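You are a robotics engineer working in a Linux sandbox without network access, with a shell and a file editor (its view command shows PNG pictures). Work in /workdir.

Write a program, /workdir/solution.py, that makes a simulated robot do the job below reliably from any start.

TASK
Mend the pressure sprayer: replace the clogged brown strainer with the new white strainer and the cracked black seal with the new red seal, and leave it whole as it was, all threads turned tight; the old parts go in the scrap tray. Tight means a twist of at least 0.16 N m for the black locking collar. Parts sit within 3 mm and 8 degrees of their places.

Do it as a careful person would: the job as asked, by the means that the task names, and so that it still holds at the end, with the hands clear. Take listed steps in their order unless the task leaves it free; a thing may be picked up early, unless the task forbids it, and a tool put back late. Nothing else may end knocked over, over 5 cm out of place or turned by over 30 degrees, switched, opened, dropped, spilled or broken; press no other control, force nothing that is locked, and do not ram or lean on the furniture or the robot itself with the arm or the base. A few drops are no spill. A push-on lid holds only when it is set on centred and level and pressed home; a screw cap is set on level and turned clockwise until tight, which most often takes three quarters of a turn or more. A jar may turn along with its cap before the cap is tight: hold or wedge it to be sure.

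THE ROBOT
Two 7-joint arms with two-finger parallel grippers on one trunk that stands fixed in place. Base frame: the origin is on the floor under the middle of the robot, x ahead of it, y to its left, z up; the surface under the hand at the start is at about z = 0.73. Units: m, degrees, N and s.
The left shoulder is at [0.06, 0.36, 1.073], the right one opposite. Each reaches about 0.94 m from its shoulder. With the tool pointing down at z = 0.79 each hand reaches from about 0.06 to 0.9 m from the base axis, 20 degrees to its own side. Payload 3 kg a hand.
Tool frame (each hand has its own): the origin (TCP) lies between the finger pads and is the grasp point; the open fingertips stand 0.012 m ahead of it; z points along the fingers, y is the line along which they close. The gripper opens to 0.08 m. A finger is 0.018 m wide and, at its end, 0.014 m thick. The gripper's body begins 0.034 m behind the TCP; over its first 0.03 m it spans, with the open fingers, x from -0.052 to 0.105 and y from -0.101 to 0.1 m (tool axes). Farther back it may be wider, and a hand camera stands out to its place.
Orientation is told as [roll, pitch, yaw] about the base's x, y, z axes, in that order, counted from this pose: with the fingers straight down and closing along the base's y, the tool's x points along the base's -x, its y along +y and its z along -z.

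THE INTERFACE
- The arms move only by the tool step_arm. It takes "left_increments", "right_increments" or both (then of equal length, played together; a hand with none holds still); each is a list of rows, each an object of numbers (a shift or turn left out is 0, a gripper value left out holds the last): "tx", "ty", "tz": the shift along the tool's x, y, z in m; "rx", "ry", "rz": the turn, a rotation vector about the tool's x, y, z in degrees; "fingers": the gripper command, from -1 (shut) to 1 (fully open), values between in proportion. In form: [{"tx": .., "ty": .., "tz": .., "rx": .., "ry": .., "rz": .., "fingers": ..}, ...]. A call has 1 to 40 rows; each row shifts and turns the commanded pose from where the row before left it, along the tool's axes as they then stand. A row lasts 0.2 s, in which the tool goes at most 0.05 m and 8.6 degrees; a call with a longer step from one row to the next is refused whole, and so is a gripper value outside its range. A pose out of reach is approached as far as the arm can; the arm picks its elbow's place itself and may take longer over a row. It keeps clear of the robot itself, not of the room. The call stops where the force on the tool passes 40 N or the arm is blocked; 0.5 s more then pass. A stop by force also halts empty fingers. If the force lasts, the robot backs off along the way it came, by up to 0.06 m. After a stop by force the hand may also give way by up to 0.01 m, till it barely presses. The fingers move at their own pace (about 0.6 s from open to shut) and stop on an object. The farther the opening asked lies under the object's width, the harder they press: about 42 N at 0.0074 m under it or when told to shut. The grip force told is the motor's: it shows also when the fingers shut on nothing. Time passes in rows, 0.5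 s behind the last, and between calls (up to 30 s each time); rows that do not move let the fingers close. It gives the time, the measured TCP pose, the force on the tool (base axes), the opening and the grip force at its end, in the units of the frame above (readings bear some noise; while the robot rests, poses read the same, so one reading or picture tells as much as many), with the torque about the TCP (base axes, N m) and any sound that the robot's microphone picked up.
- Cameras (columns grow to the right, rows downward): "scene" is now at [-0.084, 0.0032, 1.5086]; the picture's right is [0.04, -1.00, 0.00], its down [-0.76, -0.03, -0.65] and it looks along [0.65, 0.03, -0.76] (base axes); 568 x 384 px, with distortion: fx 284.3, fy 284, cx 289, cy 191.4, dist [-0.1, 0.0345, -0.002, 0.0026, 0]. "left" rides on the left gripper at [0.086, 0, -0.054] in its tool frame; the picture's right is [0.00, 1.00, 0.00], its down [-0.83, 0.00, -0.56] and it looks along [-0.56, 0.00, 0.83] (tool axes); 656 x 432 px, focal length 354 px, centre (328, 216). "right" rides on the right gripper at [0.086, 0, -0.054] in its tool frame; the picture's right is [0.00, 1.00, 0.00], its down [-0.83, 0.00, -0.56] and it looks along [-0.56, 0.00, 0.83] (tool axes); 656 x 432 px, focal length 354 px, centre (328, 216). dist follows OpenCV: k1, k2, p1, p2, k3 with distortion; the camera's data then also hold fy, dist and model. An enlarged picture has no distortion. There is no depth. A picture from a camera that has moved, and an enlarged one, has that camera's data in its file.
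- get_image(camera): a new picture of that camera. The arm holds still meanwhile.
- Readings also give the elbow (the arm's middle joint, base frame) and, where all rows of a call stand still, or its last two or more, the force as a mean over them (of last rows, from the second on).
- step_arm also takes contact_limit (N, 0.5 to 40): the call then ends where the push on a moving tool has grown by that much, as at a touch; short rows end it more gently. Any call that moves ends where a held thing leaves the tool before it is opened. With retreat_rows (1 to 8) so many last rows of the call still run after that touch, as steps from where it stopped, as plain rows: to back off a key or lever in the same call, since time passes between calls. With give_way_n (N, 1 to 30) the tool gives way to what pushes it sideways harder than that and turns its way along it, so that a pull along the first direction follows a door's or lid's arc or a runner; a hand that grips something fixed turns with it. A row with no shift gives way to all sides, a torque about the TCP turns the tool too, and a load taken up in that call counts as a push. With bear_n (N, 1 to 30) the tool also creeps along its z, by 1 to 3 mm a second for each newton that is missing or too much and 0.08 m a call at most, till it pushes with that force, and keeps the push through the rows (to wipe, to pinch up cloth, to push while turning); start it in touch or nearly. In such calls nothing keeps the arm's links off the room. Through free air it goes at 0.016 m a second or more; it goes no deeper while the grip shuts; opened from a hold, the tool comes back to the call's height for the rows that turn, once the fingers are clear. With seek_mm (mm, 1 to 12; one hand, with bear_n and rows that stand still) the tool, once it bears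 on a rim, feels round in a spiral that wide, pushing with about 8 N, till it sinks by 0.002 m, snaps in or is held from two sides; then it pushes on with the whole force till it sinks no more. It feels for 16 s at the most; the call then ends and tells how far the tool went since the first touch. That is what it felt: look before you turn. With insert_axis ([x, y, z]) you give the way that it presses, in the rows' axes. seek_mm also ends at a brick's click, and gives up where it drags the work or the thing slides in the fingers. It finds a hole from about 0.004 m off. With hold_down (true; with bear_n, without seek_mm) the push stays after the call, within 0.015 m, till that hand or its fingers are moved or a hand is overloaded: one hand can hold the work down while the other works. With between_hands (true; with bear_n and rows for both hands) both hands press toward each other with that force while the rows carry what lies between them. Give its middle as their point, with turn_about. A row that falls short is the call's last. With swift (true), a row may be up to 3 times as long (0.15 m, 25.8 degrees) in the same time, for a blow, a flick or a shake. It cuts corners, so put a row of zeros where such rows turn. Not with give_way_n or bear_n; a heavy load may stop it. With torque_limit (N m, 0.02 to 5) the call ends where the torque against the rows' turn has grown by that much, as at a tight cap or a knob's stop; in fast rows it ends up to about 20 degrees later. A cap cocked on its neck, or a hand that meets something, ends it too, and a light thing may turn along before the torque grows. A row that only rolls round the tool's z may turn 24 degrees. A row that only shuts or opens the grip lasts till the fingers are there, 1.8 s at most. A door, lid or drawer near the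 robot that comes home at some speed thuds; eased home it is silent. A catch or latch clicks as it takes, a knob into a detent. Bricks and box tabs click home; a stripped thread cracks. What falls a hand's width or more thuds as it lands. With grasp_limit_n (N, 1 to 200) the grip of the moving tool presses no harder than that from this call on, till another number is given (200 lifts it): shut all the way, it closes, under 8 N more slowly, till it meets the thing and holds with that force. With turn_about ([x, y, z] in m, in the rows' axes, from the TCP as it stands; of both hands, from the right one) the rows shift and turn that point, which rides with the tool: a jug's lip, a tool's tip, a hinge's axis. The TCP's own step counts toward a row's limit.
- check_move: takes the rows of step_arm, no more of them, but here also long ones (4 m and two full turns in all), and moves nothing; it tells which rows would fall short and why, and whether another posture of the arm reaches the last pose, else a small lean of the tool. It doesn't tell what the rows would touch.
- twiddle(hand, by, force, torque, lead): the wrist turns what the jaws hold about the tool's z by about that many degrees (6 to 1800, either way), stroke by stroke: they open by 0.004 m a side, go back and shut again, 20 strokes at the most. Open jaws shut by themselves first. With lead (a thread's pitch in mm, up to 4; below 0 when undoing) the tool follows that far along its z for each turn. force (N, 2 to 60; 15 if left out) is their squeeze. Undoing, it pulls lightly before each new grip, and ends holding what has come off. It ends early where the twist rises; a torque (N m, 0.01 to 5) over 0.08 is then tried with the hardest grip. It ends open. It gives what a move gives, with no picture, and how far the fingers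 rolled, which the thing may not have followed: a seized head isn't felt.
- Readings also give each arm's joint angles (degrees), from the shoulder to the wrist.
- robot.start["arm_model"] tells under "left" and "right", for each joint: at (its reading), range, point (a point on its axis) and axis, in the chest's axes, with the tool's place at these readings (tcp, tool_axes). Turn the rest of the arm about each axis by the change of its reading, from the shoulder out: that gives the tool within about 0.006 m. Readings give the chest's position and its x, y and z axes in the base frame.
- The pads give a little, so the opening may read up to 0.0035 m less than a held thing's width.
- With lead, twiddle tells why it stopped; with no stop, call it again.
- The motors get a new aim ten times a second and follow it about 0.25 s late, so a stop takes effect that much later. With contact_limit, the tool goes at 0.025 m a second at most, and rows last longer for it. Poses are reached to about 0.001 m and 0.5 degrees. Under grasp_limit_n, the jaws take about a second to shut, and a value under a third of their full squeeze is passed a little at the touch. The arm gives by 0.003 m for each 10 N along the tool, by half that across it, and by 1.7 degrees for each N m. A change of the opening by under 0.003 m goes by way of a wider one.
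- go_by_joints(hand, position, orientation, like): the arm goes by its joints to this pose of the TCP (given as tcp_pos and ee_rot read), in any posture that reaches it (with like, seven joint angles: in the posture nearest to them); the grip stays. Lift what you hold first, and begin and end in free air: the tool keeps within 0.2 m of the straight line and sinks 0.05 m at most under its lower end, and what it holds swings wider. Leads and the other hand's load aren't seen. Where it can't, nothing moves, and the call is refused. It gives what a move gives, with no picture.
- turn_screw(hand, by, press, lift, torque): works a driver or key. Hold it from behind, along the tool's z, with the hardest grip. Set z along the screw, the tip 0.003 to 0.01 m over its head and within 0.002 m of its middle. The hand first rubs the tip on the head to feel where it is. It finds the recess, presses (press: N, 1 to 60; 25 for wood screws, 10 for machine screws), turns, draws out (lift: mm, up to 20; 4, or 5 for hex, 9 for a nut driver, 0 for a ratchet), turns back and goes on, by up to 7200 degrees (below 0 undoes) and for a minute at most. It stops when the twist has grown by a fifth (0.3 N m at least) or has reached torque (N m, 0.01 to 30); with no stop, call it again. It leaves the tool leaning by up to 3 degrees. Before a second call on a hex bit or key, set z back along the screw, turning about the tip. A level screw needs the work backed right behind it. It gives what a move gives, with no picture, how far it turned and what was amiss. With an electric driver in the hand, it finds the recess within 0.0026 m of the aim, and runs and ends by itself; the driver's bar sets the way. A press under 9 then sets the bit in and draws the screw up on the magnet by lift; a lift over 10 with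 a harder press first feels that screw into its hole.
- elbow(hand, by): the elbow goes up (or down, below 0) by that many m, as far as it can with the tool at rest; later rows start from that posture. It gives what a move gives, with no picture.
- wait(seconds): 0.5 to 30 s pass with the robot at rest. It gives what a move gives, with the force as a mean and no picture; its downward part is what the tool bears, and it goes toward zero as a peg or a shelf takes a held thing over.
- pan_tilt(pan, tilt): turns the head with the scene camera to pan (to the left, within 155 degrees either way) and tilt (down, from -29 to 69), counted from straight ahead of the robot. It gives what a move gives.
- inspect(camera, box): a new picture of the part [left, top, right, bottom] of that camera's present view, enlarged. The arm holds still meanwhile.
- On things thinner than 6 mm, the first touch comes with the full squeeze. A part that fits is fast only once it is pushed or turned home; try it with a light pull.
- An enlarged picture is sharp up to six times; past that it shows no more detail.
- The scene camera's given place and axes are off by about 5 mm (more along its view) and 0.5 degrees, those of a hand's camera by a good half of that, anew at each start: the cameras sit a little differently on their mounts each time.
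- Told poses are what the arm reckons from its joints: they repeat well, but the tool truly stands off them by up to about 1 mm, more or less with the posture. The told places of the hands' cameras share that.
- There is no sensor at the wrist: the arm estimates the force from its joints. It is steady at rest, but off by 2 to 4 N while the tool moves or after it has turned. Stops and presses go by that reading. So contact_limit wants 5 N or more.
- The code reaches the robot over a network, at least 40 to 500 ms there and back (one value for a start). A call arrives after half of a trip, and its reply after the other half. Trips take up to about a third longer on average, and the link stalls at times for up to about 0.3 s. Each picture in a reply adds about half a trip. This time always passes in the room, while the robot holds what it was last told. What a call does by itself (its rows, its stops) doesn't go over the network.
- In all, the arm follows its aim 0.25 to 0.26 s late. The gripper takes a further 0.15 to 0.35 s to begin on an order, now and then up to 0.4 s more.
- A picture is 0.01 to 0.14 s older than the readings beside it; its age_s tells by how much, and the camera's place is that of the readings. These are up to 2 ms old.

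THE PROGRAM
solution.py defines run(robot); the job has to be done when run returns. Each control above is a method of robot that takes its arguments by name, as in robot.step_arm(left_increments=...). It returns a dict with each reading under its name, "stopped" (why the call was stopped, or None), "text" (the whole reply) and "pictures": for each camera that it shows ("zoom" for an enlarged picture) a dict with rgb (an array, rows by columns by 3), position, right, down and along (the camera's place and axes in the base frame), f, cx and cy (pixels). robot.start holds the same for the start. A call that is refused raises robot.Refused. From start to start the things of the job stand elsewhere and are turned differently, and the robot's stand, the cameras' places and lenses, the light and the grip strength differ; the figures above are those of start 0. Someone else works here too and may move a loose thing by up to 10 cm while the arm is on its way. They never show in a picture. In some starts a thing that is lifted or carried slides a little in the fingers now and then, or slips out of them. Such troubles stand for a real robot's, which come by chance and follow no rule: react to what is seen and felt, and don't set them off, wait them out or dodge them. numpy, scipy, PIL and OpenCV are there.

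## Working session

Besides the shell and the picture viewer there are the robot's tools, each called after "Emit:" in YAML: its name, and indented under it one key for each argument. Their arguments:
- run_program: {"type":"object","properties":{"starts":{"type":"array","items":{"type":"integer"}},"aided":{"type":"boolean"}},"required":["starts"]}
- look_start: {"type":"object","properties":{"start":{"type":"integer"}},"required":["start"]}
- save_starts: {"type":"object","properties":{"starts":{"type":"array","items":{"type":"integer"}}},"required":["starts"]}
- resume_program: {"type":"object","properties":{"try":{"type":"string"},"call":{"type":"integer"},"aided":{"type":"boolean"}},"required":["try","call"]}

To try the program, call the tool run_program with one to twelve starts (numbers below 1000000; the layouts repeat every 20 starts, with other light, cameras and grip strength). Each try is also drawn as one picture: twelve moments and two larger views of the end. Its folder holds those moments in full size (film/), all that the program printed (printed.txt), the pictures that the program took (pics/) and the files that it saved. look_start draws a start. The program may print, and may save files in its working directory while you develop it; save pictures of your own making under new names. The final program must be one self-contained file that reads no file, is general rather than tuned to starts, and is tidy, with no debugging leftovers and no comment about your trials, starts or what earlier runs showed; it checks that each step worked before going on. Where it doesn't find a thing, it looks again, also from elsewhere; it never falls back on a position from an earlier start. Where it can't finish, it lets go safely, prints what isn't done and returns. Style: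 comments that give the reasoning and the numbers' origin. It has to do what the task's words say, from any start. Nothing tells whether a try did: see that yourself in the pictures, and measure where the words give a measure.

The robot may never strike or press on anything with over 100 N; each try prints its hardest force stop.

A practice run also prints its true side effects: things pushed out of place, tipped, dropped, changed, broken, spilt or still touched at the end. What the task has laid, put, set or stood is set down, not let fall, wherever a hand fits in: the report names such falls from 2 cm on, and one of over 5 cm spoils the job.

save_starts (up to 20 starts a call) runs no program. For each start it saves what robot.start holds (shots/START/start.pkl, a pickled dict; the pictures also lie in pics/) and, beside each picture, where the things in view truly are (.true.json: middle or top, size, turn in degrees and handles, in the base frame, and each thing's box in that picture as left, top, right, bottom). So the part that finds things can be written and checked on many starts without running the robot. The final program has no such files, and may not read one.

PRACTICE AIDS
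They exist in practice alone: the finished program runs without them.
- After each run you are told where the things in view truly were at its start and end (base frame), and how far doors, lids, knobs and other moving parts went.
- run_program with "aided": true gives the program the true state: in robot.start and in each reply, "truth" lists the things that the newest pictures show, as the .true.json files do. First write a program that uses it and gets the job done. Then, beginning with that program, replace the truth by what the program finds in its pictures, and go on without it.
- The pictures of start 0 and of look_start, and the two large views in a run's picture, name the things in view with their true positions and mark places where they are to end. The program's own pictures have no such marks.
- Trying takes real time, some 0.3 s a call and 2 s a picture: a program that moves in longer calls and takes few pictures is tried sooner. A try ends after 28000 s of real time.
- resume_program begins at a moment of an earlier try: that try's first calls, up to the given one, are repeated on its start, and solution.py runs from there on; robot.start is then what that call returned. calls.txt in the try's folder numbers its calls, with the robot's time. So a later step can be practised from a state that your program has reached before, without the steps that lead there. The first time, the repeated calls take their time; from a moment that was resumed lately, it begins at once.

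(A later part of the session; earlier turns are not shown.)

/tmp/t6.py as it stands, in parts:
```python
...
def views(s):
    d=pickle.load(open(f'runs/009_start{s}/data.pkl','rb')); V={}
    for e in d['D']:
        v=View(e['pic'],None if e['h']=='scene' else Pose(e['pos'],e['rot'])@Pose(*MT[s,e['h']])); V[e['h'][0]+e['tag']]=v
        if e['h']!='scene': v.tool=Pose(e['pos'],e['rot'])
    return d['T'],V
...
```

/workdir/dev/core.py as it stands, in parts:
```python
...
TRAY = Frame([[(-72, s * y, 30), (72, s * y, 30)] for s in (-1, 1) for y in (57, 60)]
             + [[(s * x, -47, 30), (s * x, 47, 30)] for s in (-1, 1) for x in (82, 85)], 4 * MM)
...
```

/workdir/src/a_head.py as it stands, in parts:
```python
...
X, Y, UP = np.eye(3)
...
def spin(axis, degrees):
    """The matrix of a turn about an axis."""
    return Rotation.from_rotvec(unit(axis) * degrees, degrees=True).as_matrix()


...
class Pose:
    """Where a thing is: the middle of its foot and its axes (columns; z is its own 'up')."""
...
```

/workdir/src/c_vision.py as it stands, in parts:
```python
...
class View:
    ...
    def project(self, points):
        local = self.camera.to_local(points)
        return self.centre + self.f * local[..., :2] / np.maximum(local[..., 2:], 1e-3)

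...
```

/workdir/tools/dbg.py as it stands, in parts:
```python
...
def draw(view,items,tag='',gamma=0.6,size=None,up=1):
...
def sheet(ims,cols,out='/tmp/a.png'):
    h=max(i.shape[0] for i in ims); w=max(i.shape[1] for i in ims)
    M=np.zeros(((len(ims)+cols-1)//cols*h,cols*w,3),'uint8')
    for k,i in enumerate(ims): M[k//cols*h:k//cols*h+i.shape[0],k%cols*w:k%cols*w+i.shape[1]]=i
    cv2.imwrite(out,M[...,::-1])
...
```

```bash
cd /workdir && head -c 29000 src/f_job.py
```

```text
# ---------------------------------------------------------------------------- finding things

TABLE = 0.73                    # about; the calibration finds the true height
TRIES = 5                       # at any one step


class Scout:
    """Moves the hands about the work place and finds things with the cameras."""

    def __init__(self, robot, parts):
        self.head, self.left, self.right = Head(robot), Hand(robot, "left"), Hand(robot, "right")
        self.bench = Bench(Pose([0.5, 0, TABLE + BOARD_THICKNESS]), parts)

    def other(self, hand):
        return self.left if hand is self.right else self.right

    def nearer_hand(self, point):
        return min(self.left, self.right, key=lambda hand: apart(hand.shoulder, point))

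    def way_to(self, hand, goal):
        """Up, across and down, no higher than needed: the hand clears all things, its load the sprayer."""
        bench = self.bench
        sprayer = max([bench.neck.foot[2]] + [p.pose.foot[2] + p.shape.height for p in bench.stack()])
        height = 0.0
        for pose in (hand.aim, goal):
            level = Pose(np.zeros(3), pose.axes)
            load = hand.part.shape.lowest(level @ hand.grip) if hand.part else 0.0
            body = level.to_world(box_points(hand_boxes(WIDE_OPEN)[4:], 1))[:, 2].min()
            tallest = bench.board.foot[2] + TALLEST
            under = sprayer if bench.on_board(pose.foot, -0.06) else tallest
            height = max(height, under - min(load, -FINGERTIP) + 0.02, tallest - body + 0.01)
        return [Pose(at_height(pose.foot, max(pose.foot[2], height)), pose.axes) for pose in (hand.aim, goal)] + [goal]

    def park(self, hand):
        if np.linalg.norm(hand.aim.foot - hand.home.foot) > 0.02:
            hand.move(*self.way_to(hand, hand.home))

    def travel(self, hand, goal):
        self.park(self.other(hand))
        hand.go(*self.way_to(hand, goal))

    def look_down(self, hand, point):
        """Bring the hand's camera 0.45 m over a point, or as near to that as the arm reaches."""
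        self.park(self.other(hand))
        place = at_height(point, self.bench.board.foot[2] + 0.45)
        for short in np.arange(0, 1, 0.05):
            eye = place + short * at_height(hand.shoulder - place, 0)
            # The camera looks 34 degrees off the tool's axis, so the tool leans nearly as far the other way.
            attitudes = [tool_axes(yaw) @ spin(Y, 30) for yaw in range(0, 360, 15)]
            poses = [Pose(eye - axes @ hand.mount.foot, axes) for axes in attitudes]
            poses = [pose for pose in poses if hand.may_reach(pose.shifted(0.02 * X)) and hand.twist(pose) < 110]
            if poses:
                hand.move(*self.way_to(hand, min(poses, key=hand.roll_to)))
                return

    def survey(self, hand, centre, without=None):
        """The free room around a point, from three views, since each leaves shadows behind tall things."""
        views = []
        for side in (180, 300, 60):
            self.look_down(hand, centre + 0.09 * spin(UP, side) @ X)
            views.append(hand.look(centre, WHOLE))
            hand.green = views[-1].green = self.bench.green_in(views[-1])
        return Room(self.bench, views, centre, without)

    def find_sprayer(self):
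        """Find the sprayer by its yellow knob; the true one, unlike its pictures, has the board around it."""
        bench, rise = self.bench, NECK_HEIGHT + HEAD_SEAT
        for pan in (None, 30, -30):
            if pan:
                self.head.turn(pan, 48)
            view = self.head.look(self.head.whole.on_plane(self.head.whole.centre, TABLE)[0], 1.0)
            _, _, sizes, middles = cv2.connectedComponentsWithStats(np.uint8(view.mask("yellow")))
            found = []
            for knob in view.on_plane(middles[1:][sizes[1:, 4] > 10], bench.board.foot[2] + rise + 0.068):
                guess = Pose(at_height(knob, bench.board.foot[2] + rise))
                score, head = best_match([view], HEAD, [guess], lattice((0.02, 0.02, 0), 2 * MM), 2 * MM)
                boards = [Pose(head.at(-rise), spin(UP, yaw)) for yaw in range(-45, 46)]
                framed, board = best_match([view], BOARD, boards, lattice((9 * MM, 9 * MM, 0), 3 * MM), 3 * MM)
                found.append((score + framed, head, board))
            for _, head, board in sorted(found, key=lambda item: -item[0])[:3]:
                close = self.head.look(head.to_world(HEAD.middle), 0.2)
                score, head = best_match([close], HEAD, [head], lattice((6 * MM, 6 * MM, 0), MM), MM)
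                if score > 0.35:
                    board = Fit([view], BOARD, board, 5 * MM, (0, 0, 2), reach=4 * MM).pose
                    bench.board = Pose(head.at(-rise), board.axes)
                    self.head.green = bench.green_in(view)
                    return
        raise Trouble("the sprayer was not found")

    def calibrate(self, hand):
        """Find how the hand's camera truly sits, and give the sprayer's head as this arm reckons it.

        Half a turn of the hand shows the error across the tool, a lean that along it, and a far
        view that of the camera's axes.
        """
        head = self.bench.neck.shifted(UP * HEAD_SEAT)
        yaw = hand.bearing(head.foot)
        sights = []
        for turn, lean, place in ((0, 0, (0.05, 0, -0.17)), (0, 0, (0, 0, -0.075)),
                                  (180, 0, (0, 0, -0.075)), (60, -38, (0, 0, -0.095))):
            middle = head.to_world(HEAD.middle)
            axes = tool_axes(yaw - hand.side * (turn - 20)) @ spin(Y, lean)
            self.travel(hand, Pose(middle + axes @ place, axes))
            view = hand.look(middle, 0.11 if sights else 0.16)
            reach = 0.014 if sights else 0.04
            shifts = lattice((reach, reach, 0.01), 2 * MM) @ view.camera.axes.T
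            fit = Fit([view], HEAD, best_match([view], HEAD, [head], shifts, 1.2 * MM)[1], 0.01, 0)
            if fit.share < 0.4:
                raise Mishap(f"the {hand.name} camera does not see the sprayer")
            if not sights:
                head = fit.pose
                hand.green = self.bench.green_in(hand.look(middle, WHOLE))
            sure = np.linalg.inv(np.linalg.inv(fit.weight) + np.eye(3) * (0.2 * MM) ** 2)     # with the arm's own noise
            sights.append((hand.pose, view.camera.to_local(fit.pose.to_world(HEAD.middle)), np.linalg.cholesky(sure).T))

        def mount(x):
            return hand.mount @ Pose(x[:3], Rotation.from_rotvec(x[3:6]).as_matrix())

        def misses(x):
            seen = [weight @ ((tool @ mount(x)).to_world(point) - x[6:]) for tool, point, weight in sights]
            return np.concatenate(seen + [x[:3] / (4 * MM), x[3:6] / np.radians(0.25)])      # the mount's stated errors

        x = least_squares(misses, np.r_[np.zeros(6), head.to_world(HEAD.middle)], x_scale=MM).x
        if np.abs(misses(x)).max() > 8:
            raise Mishap(f"the {hand.name} camera's views of the sprayer disagree")
        hand.mount = mount(x)
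        return x[6:] - HEAD.middle

    def get_bearings(self):
        """Find the sprayer, and make both arms agree on where it is."""
        self.park(self.left)
        self.park(self.right)
        self.find_sprayer()
        main = self.nearer_hand(self.bench.neck.foot)
        second = self.calibrate(self.other(main))
        self.bench.board.foot = second - UP * (NECK_HEIGHT + HEAD_SEAT)
        difference = self.calibrate(main) - second
        self.bench.board.foot += difference
        self.other(main).offset += difference
        self.other(main).aim = self.other(main).aim.shifted(difference)

    def see_tray(self, view, reach, others=()):
        """Look for the tray within `reach` of where it was, or else all over the board; False if it is not there."""
        bench = self.bench
        others = bench.solids() + list(others)
        if bench.tray:
            guesses = [bench.tray.turned(spin(UP, a), bench.tray.foot) for a in (-6, 0, 6)]
        else:
            places = bench.board.to_world(lattice((0.11, 0.31, 0), 2 * reach))
            guesses = [Pose(place, spin(UP, a)) for place in places[view.sees(places)] for a in range(0, 180, 6)]
        bench.tray = None
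        if guesses:
            _, pose = best_match([view], TRAY, guesses, lattice((reach, reach, 0), 3 * MM), 2.5 * MM)
            fit = Fit([view], TRAY, pose, (5 * MM, 5 * MM, 0.5 * MM), (0, 0, 5), others, 4 * MM, grade=0.6 * MM)
            bench.tray = fit.pose if fit.share > 0.55 else None
        return bench.tray is not None

    def find_tray(self):
        """Find the tray and measure it from above."""
        bench = self.bench
        for side in (-1, -1, 1):
            half = bench.board.to_world(Y * 0.17 * side)
            if not bench.tray:
                self.park(self.left)
                self.park(self.right)
                self.see_tray(self.head.look(half, 0.42), 0.05)
            place = bench.tray.foot if bench.tray else half
            hand = self.nearer_hand(bench.neck.foot)
            self.look_down(hand, place)
            if self.see_tray(hand.look(place, 0.3 if bench.tray else WHOLE), 0.05):
                return
        raise Trouble("the scrap tray was not found")

    def guesses(self, part):
        """Where a part may be: where it was, where the scene camera has it, then where the hands see it."""
        bench, doubtful = self.bench, []
        last, part.pose = part.pose, None
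        if last:
            yield last
        for camera, x, y in ([(self.head, 0.05, y) for y in (-0.25, 0.25)]
                             + [(None, x, y) for x in (0.13, -0.1) for y in (-0.05, -0.35, 0.25)]):
            place = bench.board.to_world(np.array([x, y, 0]))
            if camera:
                self.park(self.left)
                self.park(self.right)
                view = camera.look(place, 0.46)
            else:
                hand = self.nearer_hand(place)
                self.look_down(hand, place)
                view = hand.look(place, WHOLE)
            view.green = bench.green_in(view)
            for attitudes in (part.attitudes[:1], part.attitudes[1:]):
                found = bench.spot(view, part, attitudes)
                yield from [pose for score, pose in found[:3] if score > 0.5]
                doubtful += found
        yield from [pose for score, pose in sorted(doubtful, key=lambda item: -item[0])[:25] if score > 0.25]

    def find(self, part):
        """Find a loose part and make sure of it from above; gives the hand that saw it and its view."""
        tried = []
        for guess in self.guesses(part):
            middle = guess.to_world(part.shape.middle)
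            if any(apart(middle, place) < 0.03 for place in tried):
                continue
            tried.append(middle)
            hand = self.nearer_hand(middle)
            self.look_down(hand, middle - 0.09 * X * (middle[0] < self.bench.neck.foot[0] or apart(middle, self.bench.neck.foot) > 0.2))
            view, others = hand.look(middle, 0.2), self.bench.solids()
            part.pose = recognise([view], part, guess, (0.02, 0.02, 0), (10, 20), others)
            if not part.pose:
                for _, guess in self.bench.spot(view, part, part.attitudes)[:3]:
                    part.pose = part.pose or recognise([view], part, guess, (4 * MM, 4 * MM, 0), (10, 20), others)
            if part.pose:
                return hand, view
        raise Trouble(f"the {part.name} was not found")


# ---------------------------------------------------------------------------- handling parts

class Handler(Scout):
    """Picks parts up, passes them from hand to hand and puts them down."""

    def choose(self, hand, room, options, suits=lambda option: True):
        """The best of options (cost, tool pose, points in the tool's axes, ...) that the arm reaches.

        Clearance counts up to 15 mm, less the cost; 3 mm is the least that the survey can vouch for.
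        """
        ranked = []
        for option in options:
            cost, pose, points = option[:3]
            clearance = min(room.clearance(pose.to_world(points)), room.clearance(hand.wrist(pose)[None]) - 0.06)
            if clearance > 3 * MM and hand.may_reach(pose):
                ranked.append((cost - min(clearance, 15 * MM) + 0.01 * MM * hand.twist(pose), option))
        ranked = (option for _, option in sorted(ranked, key=lambda item: item[0]) if suits(option))
        return next((o for o in itertools.islice(ranked, 12) if hand.reaches(*self.way_to(hand, o[1]))), None)

    def grasps(self, part):
        """The ways to take a loose part, as (cost, tool pose, the hand's points, radius held)."""
        up = part.pose.up
        frame = Pose(part.pose.foot, swing(UP, up) @ spin(UP, np.degrees(np.arctan2(up[1], up[0]))))     # y is level
        for turn in range(0, 360, 15):
            grips = [(0.25 * MM * abs(lean), top_grip(part.deep, lean, turn), part.rim) for lean in range(-20, 21, 10)]
            grips += [(10 * MM, grip_at(height, lean, turn), radius)
                      for height, radius in part.holds for lean in range(30, 331, 15)]
            for cost, grip, radius in grips:
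                pose, width = frame @ grip, opening(radius)
                tilt = angle(pose.up, -UP)
                if tilt < 52:
                    points = pose.to_world(np.vstack([hand_points(width), hand_points(2 * radius)]))
                    rise = max(0.0, (self.bench.floor(points) - points[:, 2]).max() + 2 * MM)
                    pose = pose.shifted(UP * rise)
                    if rise < 8.5 * MM and box_distance(hand_boxes(width), pose.to_local(frame.to_world(part.skin))) > 3 * MM:
                        yield cost + rise + 0.1 * MM * tilt, pose, hand_points(width), radius

    def meetings(self, giver, part, grip, radius):
        """Poses (giver's, taker's) in which the other hand can take a part by its top, the easiest first."""
        taker, giving = self.other(giver), grip.inverse()
        points = giving.to_world(np.vstack([hand_points(2 * radius), hand_points(opening(radius))]))
        boxes = np.vstack([hand_boxes(2 * part.rim)[:4], hand_boxes(opening(part.rim))])
        takes = [top_grip(part.deep, 0, turn) for turn in range(0, 360, 15)]
        takes = [(min(box_distance(boxes, take.to_local(points)), 0.01), take) for take in takes]

        def strain(hand, pose):         # 1 is about the limit; easiest is to point half down, half at the other hand
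            return max(angle(pose.up, [0.2, -hand.side, -1]) / 55, hand.twist(pose) / 140)

        # Between the shoulders and over the board, high enough for a hand on its side to clear all things.
        place = np.array([max(self.bench.neck.foot[0] - 0.08, 0.45), 0, self.bench.board.foot[2] + TALLEST + 0.1])
        found = []
        for tilt, aside, roll in itertools.product(range(0, 91, 15), (-25, 0, 25), range(0, 360, 15)):
            axes = spin(UP, aside) @ spin(X, -taker.side * tilt) @ spin(UP, roll)
            pose = Pose(place - axes @ part.shape.middle, axes)
            effort = strain(giver, pose @ giving)
            for gap, take in takes if effort < 1 else ():
                if gap > 3 * MM and strain(taker, pose @ take) < 1:
                    found.append((effort ** 2 + strain(taker, pose @ take) ** 2 - 50 * gap, pose @ giving, pose @ take))
        return [pair for _, *pair in sorted(found, key=lambda item: item[0])]

    def pick_up(self, part, to_fit):
        """Take a loose part. If it is to be fitted and cannot be taken by its top, it has to suit a handover."""
        hand, above = self.find(part)
        middle = part.pose.to_world(part.shape.middle)
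        room, grasps = self.survey(hand, middle, part), list(self.grasps(part))
        for choosy, hand in itertools.product((to_fit, False), (hand, self.other(hand))):
            def suits(option):
                grip = option[1].inverse() @ part.pose
                return not choosy or from_top(grip) or self.meetings(hand, part, grip, option[3])
            choice = self.choose(hand, room, grasps, suits)
            if choice:
                break
        else:
            raise Mishap(f"no hand can get at the {part.name}")
        _, pose, _, radius = choice
        hand.open(opening(radius))
        self.travel(hand, pose.shifted(UP * 0.045))

        # A last look from close by; the part may have been moved meanwhile.
        close, others = hand.look(middle, part.shape.height + 0.07), self.bench.solids(part)
        seen = recognise([close], part, part.pose, [6 * MM] * 3, (8,), others)
        if not seen:
            raise Mishap(f"the {part.name} is no longer where it was")
        seen = Fit([above, close], part.shape, seen, 2 * MM, 3, others, MM).pose
        held_at = UP * part.pose.to_local(pose.foot)[2]
        correction = seen.to_world(held_at) - part.pose.to_world(held_at)
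        part.pose = seen
        hand.go(hand.aim.shifted(at_height(correction, 0)))
        if hand.feel(-UP * (0.045 - np.clip(correction[2], -MM, 5 * MM)), slow=0) > 4 * MM or not hand.shut(radius):
            hand.open(opening(radius))
            raise Mishap(f"the fingers did not close on the {part.name}")
        hand.hold(part, seen)
        return hand

    def hand_over(self, giver):
        """Let the other hand take the held part by its top; gives that hand, or None if they cannot meet."""
        taker, part = self.other(giver), giver.part
        for give, take in self.meetings(giver, part, giver.grip, giver.held_width / 2)[:60:3]:
            ready = take.shifted(-take.up * 0.1)
            if giver.reaches(*self.way_to(giver, give)) and taker.reaches(ready, take):
                break
        else:
            return None
        self.travel(giver, give)
        taker.open(opening(part.rim))
        taker.go(ready, take.shifted(-take.up * 0.04))
        planned = give @ giver.grip
        view = taker.look(planned.to_world(part.shape.middle), part.shape.height + 0.06)
        giver.rest()
        view.blinds += [(giver.pose, low, high) for low, high in hand_boxes(giver.width)]
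        seen = recognise([view], part, planned, [0.01] * 3, (8, 16)) or planned
        take = Pose(seen.foot, swing(planned.up, seen.up) @ planned.axes) @ planned.inverse() @ take
        taker.go(take.shifted(-take.up * 0.03))
        taken = taker.feel(take.up * 0.03, slow=0) < 4 * MM and taker.shut(part.rim)
        if taken:
            giver.release()
            taker.hold(part, seen)
        else:
            taker.open(opening(part.rim))
        free = giver if taken else taker
        free.go(free.aim.shifted(-free.aim.up * 0.09), free.home)
        return taker if taken else None

    def look_at_grip(self, hand):
        """A view of the held part and of what is just under it."""
        shape, held = hand.part.shape, hand.aim @ hand.grip
        view = hand.look(held.at(0.6 * shape.height - 0.015), 0.095 + 0.3 * shape.height)
        hand.check_grip(view)
        return view

    def put_down(self, hand, room, spots):
        """Set the held part down on the freest of the spots, as it lay or stood."""
        part = hand.part
        points = np.vstack([hand_points(round(hand.width + 14 * MM, 3)), hand.grip.to_world(part.skin)])
        poses = [hand.resting(spin(UP, turn) @ hand.aim.axes, np.zeros(3)) for turn in range(0, 360, 15)]
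        choice = self.choose(hand, room, [(cost, pose.shifted(spot), points, spot) for cost, spot in spots for pose in poses])
        if not choice:
            raise Trouble(f"there is no room to put the {part.name} down")
        _, pose, _, spot = choice
        self.travel(hand, pose.shifted(UP * 0.035))         # over the tray's rim, should that have been moved
        self.look_at_grip(hand)
        hand.go(hand.resting(hand.aim.axes, spot + UP * 0.03))
        if hand.feel(-UP * 0.032, limit=7) > 8 * MM:
            hand.go(hand.aim.shifted(UP * 0.02))
            raise Mishap(f"something is in the way of the {part.name}")
        hand.release()
        hand.go(hand.aim.shifted(UP * 0.04), pace=0.015)

    def set_aside(self, hand, room=None):
        """Put the held part on a free place on the hand's own side of the board."""
        middle = self.side_of_board(hand)
        spots = middle + lattice((0.09, 0.07, 0), 0.02)
        spots = spots[self.bench.on_board(spots, 0.045) & ~self.bench.in_tray(spots)]
        self.put_down(hand, room or self.survey(hand, middle), [(0.02 * apart(s, middle), s) for s in spots])

    def side_of_board(self, hand):
        return self.bench.board.to_world(np.array([-0.03, 0.2 * hand.side, 0]))

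    def lower_into(self, hand, mouth, pose, others, seat, hover):
        """Lower the held part along the axis of a thing (shape `mouth` at `pose`) until its foot is at height `seat`.

        Both are measured in one picture, so what error the camera still has drops out.
        """
        part, axes = hand.part, tool_axes(hand.bearing(pose.foot))
        self.travel(hand, hand.resting(axes, pose.at(mouth.height + hover)))
        for gap in (hover, 6 * MM):
            hand.go(hand.resting(axes, pose.at(mouth.height + gap)))
            view = self.look_at_grip(hand)
            hiding = others + [(part.shape, hand.pose @ hand.grip)]
            reach = 6 * MM if gap == hover else 0
            _, guess = best_match([view], mouth, [pose], lattice((reach, reach, 0), MM), 0.7 * MM, hiding)
            fit = Fit([view], mouth, guess, (MM, MM, 0.3 * MM), 0, hiding)
            if fit.share > 0.35:
                pose = fit.pose
            elif gap == hover:
                raise Mishap(f"the place for the {part.name} is not in sight")
        hand.go(hand.resting(axes, pose.at(mouth.height + 3 * MM)))
        depth = pose.foot[2] + mouth.height + 3 * MM - seat
        # Fingertips that reach under the part's rim land first, up to 3 mm early; it then sinks home by itself.
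        if hand.feel(-UP * (depth + MM)) > 6 * MM:
            hand.go(hand.resting(axes, pose.at(mouth.height + hover)), pace=0.015)
            raise Mishap(f"the {part.name} did not go in")
        hand.release()


def from_top(grip):
    """Whether a part is held so nearly along its axis that the hand can fit it."""
    return angle(grip.up, -UP) < 26


# ---------------------------------------------------------------------------- the job

class Job(Handler):
    """The repair, step by step. Each step looks at how things stand first, so it can be tried again."""

    STROKE = 270                # degrees: what the last joint gives with a margin
    TIGHT = 0.45                # N m: the 0.16 asked for, and twice the reading's noise of 0.15

    def __init__(self, robot):
        self.old_strainer, self.new_strainer = strainer("old strainer", "brown"), strainer("new strainer", "white")
        self.old_seal, self.new_seal = seal("old seal", "black"), seal("new seal", "red")
        self.pump, self.collar = pump(), collar()
        super().__init__(robot, [self.old_strainer, self.new_strainer, self.old_seal, self.new_seal, self.pump, self.collar])

    def steps(self):
        return [("find the sprayer", self.find_whole_sprayer),
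                ("take off the collar", self.take_off_collar),
                ("take out the pump", self.take_out_pump),
                ("scrap the old seal", lambda: self.scrap(self.old_seal)),
                ("scrap the old strainer", lambda: self.scrap(self.old_strainer)),
                ("fit the new strainer", lambda: self.install(self.new_strainer)),
                ("fit the new seal", lambda: self.install(self.new_seal)),
                ("put back the pump", lambda: self.install(self.pump)),
                ("put back the collar", lambda: self.install(self.collar, THREAD)),
                ("tighten the collar", self.tighten)]

    @property
    def main(self):
        """The hand that works at the sprayer."""
        return self.nearer_hand(self.bench.neck.foot)

    def holder(self, part):
        return next((hand for hand in (self.left, self.right) if hand.part is part), None)

    def find_whole_sprayer(self):
        self.get_bearings()
        for part in (self.old_strainer, self.old_seal, self.pump, self.collar):
            part.pose = self.bench.seat(part)

    def see_on_tank(self, hand, part, rise=0.0):
        """Look whether a part sits on the tank, well or badly; the hand stays over it."""
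        bench = self.bench
        guess = bench.seat(part).shifted(UP * rise)
        top = guess.at(part.shape.height)
        pose = Pose(top + UP * 0.045, tool_axes(hand.bearing(top)))
        if apart(hand.aim.foot, top) < 0.01:
            hand.go(pose, pace=0.02)
        else:
            self.travel(hand, pose)
        view = hand.look(top - UP * 0.015, 0.11)
        seen = recognise([view], part, guess.shifted(UP * 2 * MM), (4 * MM, 4 * MM, 8 * MM), (8,), bench.solids(part))
        if seen or part in bench.stack():
            part.pose = seen
        return seen is not None

    def top_of_tank(self):
        """The uppermost thing on the tank, as (shape, upright pose, what may hide it)."""
        bench, stack = self.bench, self.bench.stack()
        if not stack:
            return NECK, bench.neck, []
        shape = stack[-1].shape
        return shape, Pose(stack[-1].pose.at(shape.height) - UP * shape.height), bench.solids(stack[-1])

    def lift_off(self, hand, part):
        """Take the part that the hand has just seen on the tank straight up and off it."""
        top = part.pose.at(part.shape.height)
        pose = Pose(top - UP * (part.shape.height - part.shallow - FINGERTIP), hand.aim.axes)
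        hand.open(opening(part.rim))
        hand.go(pose.shifted(UP * 0.03))
        if hand.feel(-UP * 0.03, slow=0) > 3 * MM or not hand.shut(part.rim):
            hand.open(opening(part.rim))
            raise Mishap(f"the fingers did not close on the {part.name}")
        hand.hold(part, part.pose)
        shape, under, others = self.top_of_tank()
        hand.go(pose.shifted(UP * (under.foot[2] + shape.height + 0.025 - (pose @ hand.grip).foot[2])), pace=0.012)
        view = self.look_at_grip(hand)
        if Fit([view], shape, under, MM, 1, others + [(part.shape, hand.pose @ hand.grip)]).share < 0.25:
            hand.feel(pose.foot - hand.aim.foot)
            hand.release()
            raise Mishap(f"what was under the {part.name} came along with it")

    def collar_rise(self, hand):
        """How far the collar stands over its tight place, seen from between the open fingers."""
        part = self.collar
        view = hand.look(part.pose.at(0.025), 0.11)
        guess, others = Pose(part.pose.foot), self.bench.solids(part)
        _, guess = best_match([view], COLLAR, [guess], lattice((2 * MM, 2 * MM, 5 * MM), MM), 0.7 * MM, others)
        fit = Fit([view], COLLAR, guess, (MM, MM, 2 * MM), 1, others)
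        if fit.share < 0.4:
            raise Mishap("the collar is not in sight")
        part.pose = fit.pose
        return part.pose.foot[2] - self.bench.seat(part).foot[2]

    def wind_back(self, hand, way):
        """Open the fingers around the collar and roll back for a stroke; `way` is 1 to undo, -1 to tighten.

        The pump's knob is under the palm, so the hand stays 2 mm higher than where they would touch.
        """
        lowest = at_height(self.collar.pose.at(COLLAR.height), self.bench.seat(self.pump).foot[2] + PUMP.height - PALM + 2 * MM)
        hand.open(opening(self.collar.rim))
        above = lowest + UP * 4 * MM
        hand.go(Pose(at_height(above, hand.aim.foot[2]), tool_axes(hand.angles(hand.aim)[2])))
        hand.go(Pose(above, tool_axes(hand.easy_yaw(above) - way * self.STROKE / 2)), roll=23)
        return Pose(lowest, hand.aim.axes)

    def turn_collar(self, hand, start, degrees, travel, **options):
        """Grip the collar and turn it, following the thread by `travel`; False if the turn was stopped."""
        hand.go(start, pace=2 * MM)
        if not hand.shut(self.collar.rim, squeeze=35):
            raise Mishap("the fingers did not close on the collar")
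        return hand.move(start.turned(spin(UP, degrees), start.foot).shifted(UP * travel), **options)

    def unscrew(self, hand):
        """Undo the collar; ends holding it, lifted clear of its thread."""
        for _ in range(8):
            start = self.wind_back(hand, 1)
            needed = (THREAD - self.collar_rise(hand)) / PITCH * 360
            degrees = np.clip(needed + 130, 60, self.STROKE)        # 130 to spare: the height is good to a third of a turn
            self.turn_collar(hand, start, degrees, PITCH * degrees / 360, roll=14)
            risen = self.collar.pose.shifted(hand.aim.foot - start.foot)
            self.collar.pose = risen
            if degrees > needed + 60:
                # The tank is so light that it would come along unfelt, so watch the pump during a short lift.
                hand.go(hand.aim.shifted(UP * 7 * MM), p
```

```bash
cd /workdir && tail -c +28700 src/f_job.py; cat dev/aid.py tools/dbg.py; cat /tmp/t6.py /tmp/t8.py
```

```text
sen = self.collar.pose.shifted(hand.aim.foot - start.foot)
            self.collar.pose = risen
            if degrees > needed + 60:
                # The tank is so light that it would come along unfelt, so watch the pump during a short lift.
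                hand.go(hand.aim.shifted(UP * 7 * MM), pace=3 * MM)
                view = hand.look(self.pump.pose.at(0.1), 0.09)
                rises = np.arange(-1, 9)[:, None] * UP * MM
                scores = match([view], PUMP, self.pump.pose, rises, 0.7 * MM, [(COLLAR, risen.shifted(UP * 7 * MM))])
                if rises[scores.argmax(), 2] < 3.5 * MM:
                    hand.hold(self.collar, risen.shifted(UP * 7 * MM))
                    return
                hand.feel(-UP * 7 * MM)
        raise Trouble("the collar does not come off")

    def take_off_collar(self):
        hand, room = self.main, None
        if not hand.part:
            if not self.see_on_tank(hand, self.collar, THREAD / 2):
                return          # it has slipped and lies somewhere; it is looked for when it is needed
            room = self.survey(hand, self.side_of_board(hand))
            self.travel(hand, Pose(self.collar.pose.at(0.09), tool_axes(hand.bearing(self.collar.pose.foot))))
            self.unscrew(hand)
            hand.go(hand.aim.shifted(UP * 0.07), pace=0.012)        # straight up off the pump
        self.set_aside(hand, room)

    def take_out_pump(self):
        hand = self.main
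        if not hand.part:
            if not self.see_on_tank(hand, self.pump):
                return
            self.lift_off(hand, self.pump)
        self.lower_into(hand, STAND, self.bench.stand, [], self.bench.stand.foot[2], 0.025)

    def scrap(self, part):
        """Set an old part down in the tray, and see that it lies there."""
        bench, hand = self.bench, self.holder(part)
        self.find_tray()
        room = self.survey(hand or self.main, bench.tray.foot)
        if not hand and self.see_on_tank(self.main, part):
            hand = self.main
            self.lift_off(hand, part)
        hand = hand or self.pick_up(part, to_fit=False)
        # The seal goes a little toward one end, which leaves the other to the strainer.
        places = lattice((0.051, 0.021, 0), 0.01) + UP * TRAY_BOXES[0, 1, 2]
        wanted = X * (-0.02 if part is self.old_seal else 0.04)
        self.put_down(hand, room, [(0.05 * apart(place, wanted), bench.tray.to_world(place)) for place in places])
        self.find_tray()
        middle = part.pose.to_world(part.shape.middle)
        seen = recognise([self.main.look(middle, 0.16)], part, part.pose, (6 * MM, 6 * MM, 0), (8,), bench.solids(part))
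        if not seen:
            self.find(part)
        if not bench.in_tray(part.pose.to_world(part.skin)).all():
            raise Mishap(f"the {part.name} is not in the tray")

    def install(self, part, rise=0.0):
        """Put a part on the tank, `rise` over its final place, and see that it sits right."""
        hand = self.holder(part)
        if not hand and (part.pose is None and part.handled or part in self.bench.stack()):
            if self.see_on_tank(self.main, part, rise):
                if self.sits(part, rise):
                    return
                hand = self.main
                self.lift_off(hand, part)
        part.handled = True
        hand = hand or self.pick_up(part, to_fit=True)
        if not from_top(hand.grip):
            taker = self.hand_over(hand)
            if not taker:
                self.set_aside(hand)
                raise Mishap(f"the {part.name} could not be taken by its top")
            hand = taker
        # The collar hides more of what is under it, so it is measured from higher up.
        hover = 0.045 if part is self.collar else 0.025
        self.lower_into(hand, *self.top_of_tank(), self.bench.seat(part).foot[2] + rise, hover)
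        if not (self.see_on_tank(hand, part, rise) and self.sits(part, rise)):
            raise Mishap(f"the {part.name} does not sit right")

    def sits(self, part, rise):
        """Whether a part was seen within about half of the 3 mm and 8 degrees allowed."""
        miss = part.pose.at(part.shape.height) - self.bench.seat(part).at(part.shape.height + rise)
        return np.hypot(*miss[:2]) < 3 * MM and miss[2] < 1.8 * MM and angle(part.pose.up, UP) < 4

    def tighten(self):
        """Screw the collar down until it stops the turn at its tight height twice running."""
        hand, stops = self.main, 0
        self.see_on_tank(hand, self.collar, THREAD / 2)
        for _ in range(10):
            lowest = self.wind_back(hand, -1)
            rise = self.collar_rise(hand)
            if stops >= 2 and rise < 1.2 * MM:
                return
            travel = np.clip(rise, 0, PITCH * self.STROKE / 360)
            self.turn_collar(hand, lowest.shifted(UP * travel), -self.STROKE, -travel,
                             roll=12 if rise > 4 * MM else 5, torque_limit=self.TIGHT)
            stops = stops + 1 if "torque" in hand.stopped else 0
            self.collar.pose = self.collar.pose.shifted(-UP * travel)
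        raise Trouble("the collar does not get tight")

    def attempt(self, step):
        """Do a step, again after each mishap."""
        for tries_left in reversed(range(TRIES)):
            try:
                return step()
            except Mishap as mishap:
                print(f"{mishap}; " + ("trying again" if tries_left else "giving up"))
                if not tries_left:
                    raise Trouble(mishap) from mishap

    def clear_hands(self):
        """Put down what is still held, and take both hands away from the work."""
        for hand in (self.left, self.right):
            with contextlib.suppress(Mishap, Trouble):
                if hand.part:
                    self.set_aside(hand)
            with contextlib.suppress(Mishap):
                if hand.part:
                    hand.feel(UP * (self.bench.board.foot[2] - hand.aim.foot[2]))
                    hand.release()
            if hand.width < WIDE_OPEN - 0.01:
                hand.open(hand.width + 14 * MM)
            self.park(hand)


def run(robot):
    job = Job(robot)
    steps = job.steps()
    try:
        while steps:
            job.attempt(steps[0][1])
            steps.pop(0)
        print("The sprayer is mended and the old parts are in the scrap tray.")
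    except (Trouble, robot.Refused) as trouble:
        print(f"Stopped: {trouble}. Not done: {', '.join(name for name, _ in steps)}.")
    job.clear_hands()


# ---- dev helpers
import pickle, time as _time, sys as _sys
LOG=open('log.txt','w')
def fmt(x):
    if isinstance(x,np.ndarray): return '['+' '.join('%.1f'%v for v in x)+']'
    return '%.2f'%x if isinstance(x,(float,np.floating)) else str(x)
def log(*a):
    print('#%d %.0fs'%(SPY.n,SPY.t),*map(fmt,a),file=LOG,flush=True)
class Spy:
    def __init__(s,r):
        global SPY; SPY=s
        s.r=r; s.start=r.start; s.Refused=r.Refused; s.T={}; s.t=0; s.n=0; s.pic=0; s.fresh=set(); s.note(r.start); s.hook=None
    def note(s,x):
        s.fresh={t['name'] for t in x.get('truth') or []}
        for t in x.get('truth') or []:
            if 'centre' in t: s.T[t['name']]=t
        s.t=x.get('time_s',s.t); s.last=x
    def __getattr__(s,k):
        def f(**kw):
            s.n+=1
            if s.hook: kw=s.hook(k,kw) or kw
            x=getattr(s.r,k)(**kw); s.note(x)
            for p in (x.get('pictures') or {}).values(): p['seq']=s.pic; s.pic+=1
            L=[l[:130] for l in x['text'].split('\n') if l and not l.startswith(('left_','right_','time_s','chest','head pan','left joints allow','right joints allow','stops so far','every row'))]
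            if L and k not in ('inspect','get_image','wait'): log('     >',k,' | '.join(L).replace('the force on the tool changed by as much as was asked','TOUCH').split('; the commanded')[0])
            return x
        return f
NAMES={'old strainer':'brown strainer','new strainer':'white strainer','old seal':'black seal','new seal':'red seal','pump':'air pump','collar':'collar'}
def terr(part,pose):
    for n in SPY.fresh:
        if NAMES[part.name] in n and n in SPY.T: return 'err '+fmt((pose.to_world(part.shape.middle)-SPY.T[n]['centre'])/MM)+' ttilt %s'%SPY.T[n].get('tilt')
    return ''
REC=[]
def _p(p): return None if p is None else (p.foot.copy(),p.axes.copy())
def _v(v): return dict(seq=v.seq,cam=_p(v.camera),blinds=[(_p(a),b,c) for a,b,c in v.blinds],green=v.green)
def _s(s): return next(k for k,v in globals().items() if v is s)
_vi=View.__init__
def vi(self,picture,*a,**k): _vi(self,picture,*a,**k); self.seq=picture.get('seq')
View.__init__=vi
_fi=Fit.__init__; LAST=[None]
def fi(self,views,shape,pose,shift,turn,others=(),*a,**k):
    _fi(self,views,shape,pose,shift,turn,others,*a,**k); f=_sys._getframe(1); who=f.f_code.co_name; LAST[0]=self
    if who=='spot': return
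    REC.append(dict(who=who,n=SPY.n,views=[_v(v) for v in views],shape=_s(shape),guess=_p(pose),pose=_p(self.pose),share=self.share,others=[(_s(s),_p(p)) for s,p in others],
                    part=getattr(f.f_locals.get('part'),'name',None),first=_p(f.f_locals.get('guess')),truth={n:SPY.T[n] for n in SPY.fresh if n in SPY.T}))
    if who not in ('recognise','check_grip'): log('   fit r%d'%(len(REC)-1),who,_s(shape),self.share,(self.pose.foot-JOB.bench.neck.foot)/MM,'tilt',angle(self.pose.up,UP))
Fit.__init__=fi
_rec=recognise
def recognise(views,part,guess,reach,leans=(),others=(),**k):
    r=_rec(views,part,guess,reach,leans,others,**k); F=LAST[0]; p=r or F.pose
    log('   rec r%d'%(len(REC)-1),_sys._getframe(1).f_code.co_name,part.name,'OK' if r else 'NO',F.share,'tint',float(tint_share(views,part,p,others)),(p.foot-JOB.bench.neck.foot)/MM,'tilt',angle(p.up,UP),terr(part,p)); return r
_cg=Hand.check_grip
def cg(self,*a,**k):
    g=self.grip; r=_cg(self,*a,**k); log('   grip r%d'%(len(REC)-1),self.part.name,LAST[0].share,self.grip.foot/MM,'was',g.foot/MM,'lean',np.degrees(self.grip.up[:2]),terr(self.part,self.pose@self.grip)); return r
Hand.check_grip=cg
def trace(cls,name,after=None):
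    f=getattr(cls,name)
    def g(self,*a,**k):
        if not after: log(name,*[x.name for x in a if hasattr(x,'name')])
        try: r=f(self,*a,**k)
        except (Mishap,Trouble) as e:
            if not getattr(e,'seen',0): e.seen=1; log('!!!',type(e).__name__,e)
            raise
        if after: log('  ',name,*after(self,r,*a))
        return r
    setattr(cls,name,g)
for n in ('find','find_tray','pick_up','hand_over','put_down','lower_into','lift_off','unscrew','tighten','scrap','install','take_off_collar','take_out_pump','clear_hands'): trace(Job,n)
trace(Hand,'feel',lambda h,r,*a:(np.linalg.norm(a[0])/MM,'left',r/MM,'off',(h.pose.foot-h.aim.foot)/MM,'F',np.array(SPY.last[h.name+'_ft_force'])))
trace(Hand,'shut',lambda h,r,*a:(h.name,r,h.width/MM))
trace(Job,'calibrate',lambda j,r,h:(h.name,r/MM,h.mount.foot/MM))
trace(Job,'turn_collar',lambda j,r,h,s,d,t:(d,'turned',h.angles(h.pose)[2]-h.angles(s)[2],'M',SPY.last[h.name+'_wrist_torque'][2],'F',np.array(SPY.last[h.name+'_ft_force'])))
def _ch(j,r,h,room,*a):
    REC.append(dict(who='room',tops=np.float16(room.tops),corner=room.corner,pts=r[1].to_world(r[2]).astype('float32') if r else None))
    return ('r%d'%(len(REC)-1),h.name)+(('cost',r[0]/MM,'clear',room.clearance(r[1].to_world(r[2]))/MM,h.angles(r[1]),(r[1].foot-j.bench.board.foot)/MM) if r else ('NONE',))
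trace(Job,'choose',_ch)
_ji=Job.__init__
def ji(self,robot):
    global JOB; JOB=self; _ji(self,robot)
Job.__init__=ji
_run=run
def run(robot):
    spy=Spy(robot)
    if 'INJECT' in globals(): INJECT(spy)
    try: _run(spy)
    finally: log('end cpu',_time.process_time()); pickle.dump(REC,open('rec.pkl','wb'))
import sys; sys.path.insert(0,'/workdir/dev'); sys.path.insert(0,'/workdir/tools')
from core import *
import pickle,json,glob,time
from cam import load
np.set_printoptions(precision=2,suppress=True,linewidth=170)
def draw(view,items,tag='',gamma=0.6,size=None,up=1):
    im=(255*(view.rgb/255)**gamma).astype('uint8').copy()
    if up!=1: im=cv2.resize(im,None,fx=up,fy=up,interpolation=cv2.INTER_CUBIC)
    for k,it in enumerate(items):
        for p in view.outline(*it)[1]:
            cv2.circle(im,tuple(np.int32(((p+.5)*up-.5)*16)),16,[(0,255,0),(255,0,255),(0,255,255),(255,255,0)][k%4],-1,cv2.LINE_AA,4)
    if size: im=cv2.resize(im,size,interpolation=cv2.INTER_AREA)
    cv2.putText(im,tag,(4,14),0,0.45,(255,255,0))
    return im
def sheet(ims,cols,out='/tmp/a.png'):
    h=max(i.shape[0] for i in ims); w=max(i.shape[1] for i in ims)
    M=np.zeros(((len(ims)+cols-1)//cols*h,cols*w,3),'uint8')
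    for k,i in enumerate(ims): M[k//cols*h:k//cols*h+i.shape[0],k%cols*w:k%cols*w+i.shape[1]]=i
    cv2.imwrite(out,M[...,::-1])
def ringres(shape,obs,reach=1*MM):
    """per outline corner / side: dr,dz (mm) that the pictures ask for. obs=[(view,pose,others)]"""
    acc={}
    for view,pose,others in obs:
        P,px,n=view.outline(shape,pose,others)
        if not len(P): continue
        m,c=view.nearest_edges(px,n,reach*view.scale(P[0]))
        L=pose.to_local(P); r=np.hypot(L[:,0],L[:,1]); out=unit(L*[1,1,0])@pose.axes.T
        J=np.einsum('ni,nij->nj',n,view.slopes(P))/view.scale(P[0]); m=m/view.scale(P[0])/MM
        for i in range(len(P)):
            d=np.hypot(*(shape.outline-[r[i],L[i,2]]).T); k=d.argmin()
            key=('ring',int(k),*np.round(shape.outline[k]/MM,1).tolist()) if d[k]<1e-6 else ('side',0,float(round(r[i]/MM,1)),0)
            acc.setdefault(key,[]).append((J[i]@out[i],J[i]@pose.up,m[i],c[i]))
    for key in sorted(acc):
        a=np.array(acc[key]); x=np.zeros(2)
        for it in range(8):
            e=a[:,2]-a[:,:2]@x; w=a[:,3]/(1+(e/0.25)**2)**2
            x=np.linalg.solve(a[:,:2].T@(a[:,:2]*w[:,None])+np.eye(2)*.3,a[:,:2].T@(w*a[:,2]))
        print(key,'n',len(a),'dr,dz',x,'found %.2f'%np.mean((a[:,3]>.4)&(abs(e)<.3)))
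def truth(s):
    T={}
    for f in glob.glob(f'/workdir/shots/{s%20}/pics/*.true.json'):
        d=json.load(open(f))
        for v in d.values():
            if isinstance(v,list):
                for t in v:
                    if isinstance(t,dict): T[t['name']]=t
    return T
from dbg import *
MT=pickle.load(open('/tmp/mounts.pkl','rb'))
def views(s):
    d=pickle.load(open(f'runs/009_start{s}/data.pkl','rb')); V={}
    for e in d['D']:
        v=View(e['pic'],None if e['h']=='scene' else Pose(e['pos'],e['rot'])@Pose(*MT[s,e['h']])); V[e['h'][0]+e['tag']]=v
        if e['h']!='scene': v.tool=Pose(e['pos'],e['rot'])
    return d['T'],V
def col(v,P):
    P=P[v.sees(P)]
    return sample(cv2.GaussianBlur(v.smooth,(0,0),1),v.project(P)) if len(P)>10 else None
def feat(c,b):
    l=np.log((c+4)/(b+4)); return np.c_[l[:,0]-l[:,1],l[:,2]-l[:,1],l.mean(1)]
def skin(v,sh,p,lo=-1,hi=1):
    S=sh.skin(lo,hi); return p.to_world(S[~sh.hides(S,p.to_local(v.camera.foot))])
if __name__=='__main__':
  A={}
  def add(k,c,b):
    if c is not None: A.setdefault(k,[]).append(np.percentile(feat(c,b),[15,50,85],axis=0))
  for s in (7,11,15,18):
    T,V=views(s); N=np.r_[T['black locking collar']['centre'][:2],.738]
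    for k in ('swide','srightside','rsA','rsB','rsC','rsD','rs_far0','rs_far90','ls_far0','ls_far90','ls_far180'):
        v=V[k]; c=col(v,N+[-.01,0,0]+lattice([.14,.3,0],.01)); b=np.median(c,0)
        g=c[:,1]/c[:,0]; b=np.median(c[g>np.percentile(g,60)],0)
        if k in('swide','rsD','rsB','ls_far0'): print(s,k,b,end=' ')
        add('board',col(v,N+[.07,-.24,0]+lattice([.06,.06,0],.01)),b)
        add('table',col(v,N+[-.06,-.38,-.008]+lattice([.1,.05,0],.01)),b)
        add('black',col(v,skin(v,HEAD,Pose(N+UP*.165),0,.036)),b)
        add('yellow',col(v,skin(v,HEAD,Pose(N+UP*.165),.06)),b)
        if s in(7,18): add('red',col(v,skin(v,SEAL,Pose(T['new red seal']['centre']-UP*.006))),b)
        if s in(11,18): add('white',col(v,skin(v,STRAINER,Pose(T['new white strainer']['centre']-UP*.0425),.076)),b)
    print()
  v=View(load('runs/007_start0/pics/141_right')); N=np.array([.555,.09,.738]); c=col(v,N+[-.01,0,0]+lattice([.14,.3,0],.01)); g=c[:,1]/c[:,0]; b=np.median(c[g>np.percentile(g,60)],0)
  f=feat(v.smooth.reshape(-1,3),b); m=(f[:,0]>.4)&(f[:,0]<.9)&(f[:,1]<-.3); print('brown',m.sum(),np.percentile(f[m],[15,50,85],axis=0).T)
  for k,a in A.items():
    a=np.array(a); print(k,len(a),'medians 10/50/90',np.percentile(a[:,1],[10,50,90],axis=0).T.round(2).tolist(),'spread',np.median(a[:,2]-a[:,0],0))
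import sys; sys.path.insert(0,'/tmp')
from t6 import *
class FR:
    Refused=Exception
    def __init__(s,n): s.start=pickle.load(open(f'shots/{n}/start.pkl','rb'))
    def check_move(s,**k): return {'text':''}
for s in (7,11,15,18):
    T,V=views(s); N=np.r_[T['black locking collar']['centre'][:2],.738]
    J=Job(FR(s)); B=J.bench; J.head.look=lambda p,size:V['swide'] if size>.5 else V['stop']
    t0=time.time(); J.find_sprayer(); print(s,(B.board.foot-N)/MM,rotvec(B.board.axes),J.head.green,'%.1f'%(time.time()-t0))
    B.board=Pose(N)
    for p in (J.pump,): p.pose=B.seat(p)
    t0=time.time(); print(' tray',J.see_tray(V['srightside'],.05),B.tray and (B.tray.foot-N)/MM,J.see_tray(V['rsD'],.05),B.tray and ((B.tray.foot-N)/MM,rotvec(B.tray.axes)),'%.1f'%(time.time()-t0))
    for k in ('rsD','rsB','srightside'):
        F=Fit([V[k]],TRAY,Pose(N+[-.072,-.205,0],spin(UP,90)),.005,(0,0,5),reach=.004,grade=.0006); print('  ',k,F.share,(F.pose.foot-N)/MM,end='')
    print()
    W=[V[k] for k in ('rsA','rsB','rsC','rsD')]
    for v in W: v.green=B.green_in(v)
    for p,n in ((J.new_strainer,'new white strainer'),(J.new_seal,'new red seal')):
        c=np.array(T[n]['centre']); F=[f for f in B.spot(V['rsC'],p,p.attitudes) if np.linalg.norm(f[1].to_world(p.shape.middle)-c)<.02]
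        p.pose=Fit(W,p.shape,F[0][1],.005,5,B.solids()).pose
    for p in (J.new_strainer,J.new_seal):
        t0=time.time(); m=p.pose.to_world(p.shape.middle); R=Room(B,W,m,p); G=list(J.grasps(p)); h=J.nearer_hand(m)
        o=J.choose(h,R,G,lambda o:from_top(o[1].inverse()@p.pose) or J.meetings(h,p,o[1].inverse()@p.pose,o[3]))
        print(' ',p.name,h.name,len(G),'tilt %.0f'%angle(p.pose.up,UP),o and (round(o[0]/MM,1),round(R.clearance(o[1].to_world(o[2]))/MM,1),h.angles(o[1]),round(angle(o[1].up,-p.pose.up))),'%.1f'%(time.time()-t0))
```

```bash
cd /workdir && cat > /tmp/t9.py <<'E'
import sys; sys.path.insert(0,'/tmp')
from t6 import *
ims=[]
for s in (7,11):
    T,V=views(s); N=np.r_[T['black locking collar']['centre'][:2],.738]
    print([ (k,v) for k,v in T.items() if 'tray' in k])
    for k in ('rsD','srightside'):
        v=V[k]; p=Pose(N+[-.072,-.205,0],spin(UP,90))
        im=draw(v,[(TRAY,p)],up=3); c=(v.project(p.foot)*3).astype(int)
        x0=max(c[0]-300,0); y0=max(c[1]-220,0)
        ims.append(im[y0:y0+440,x0:x0+600])
sheet(ims,2)
E
./py /tmp/t9.py
```

```text
[('scrap tray', {'name': 'scrap tray', 'centre': [0.483, -0.065, 0.753], 'size': [0.17, 0.12, 0.03], 'yaw': -90.0, 'tilt': 0, 'foot_top_z': [0.738, 0.768]})]
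[('scrap tray', {'name': 'scrap tray', 'centre': [0.333, -0.065, 0.753], 'size': [0.17, 0.12, 0.03], 'yaw': -90.0, 'tilt': 0, 'foot_top_z': [0.738, 0.768]})]
```

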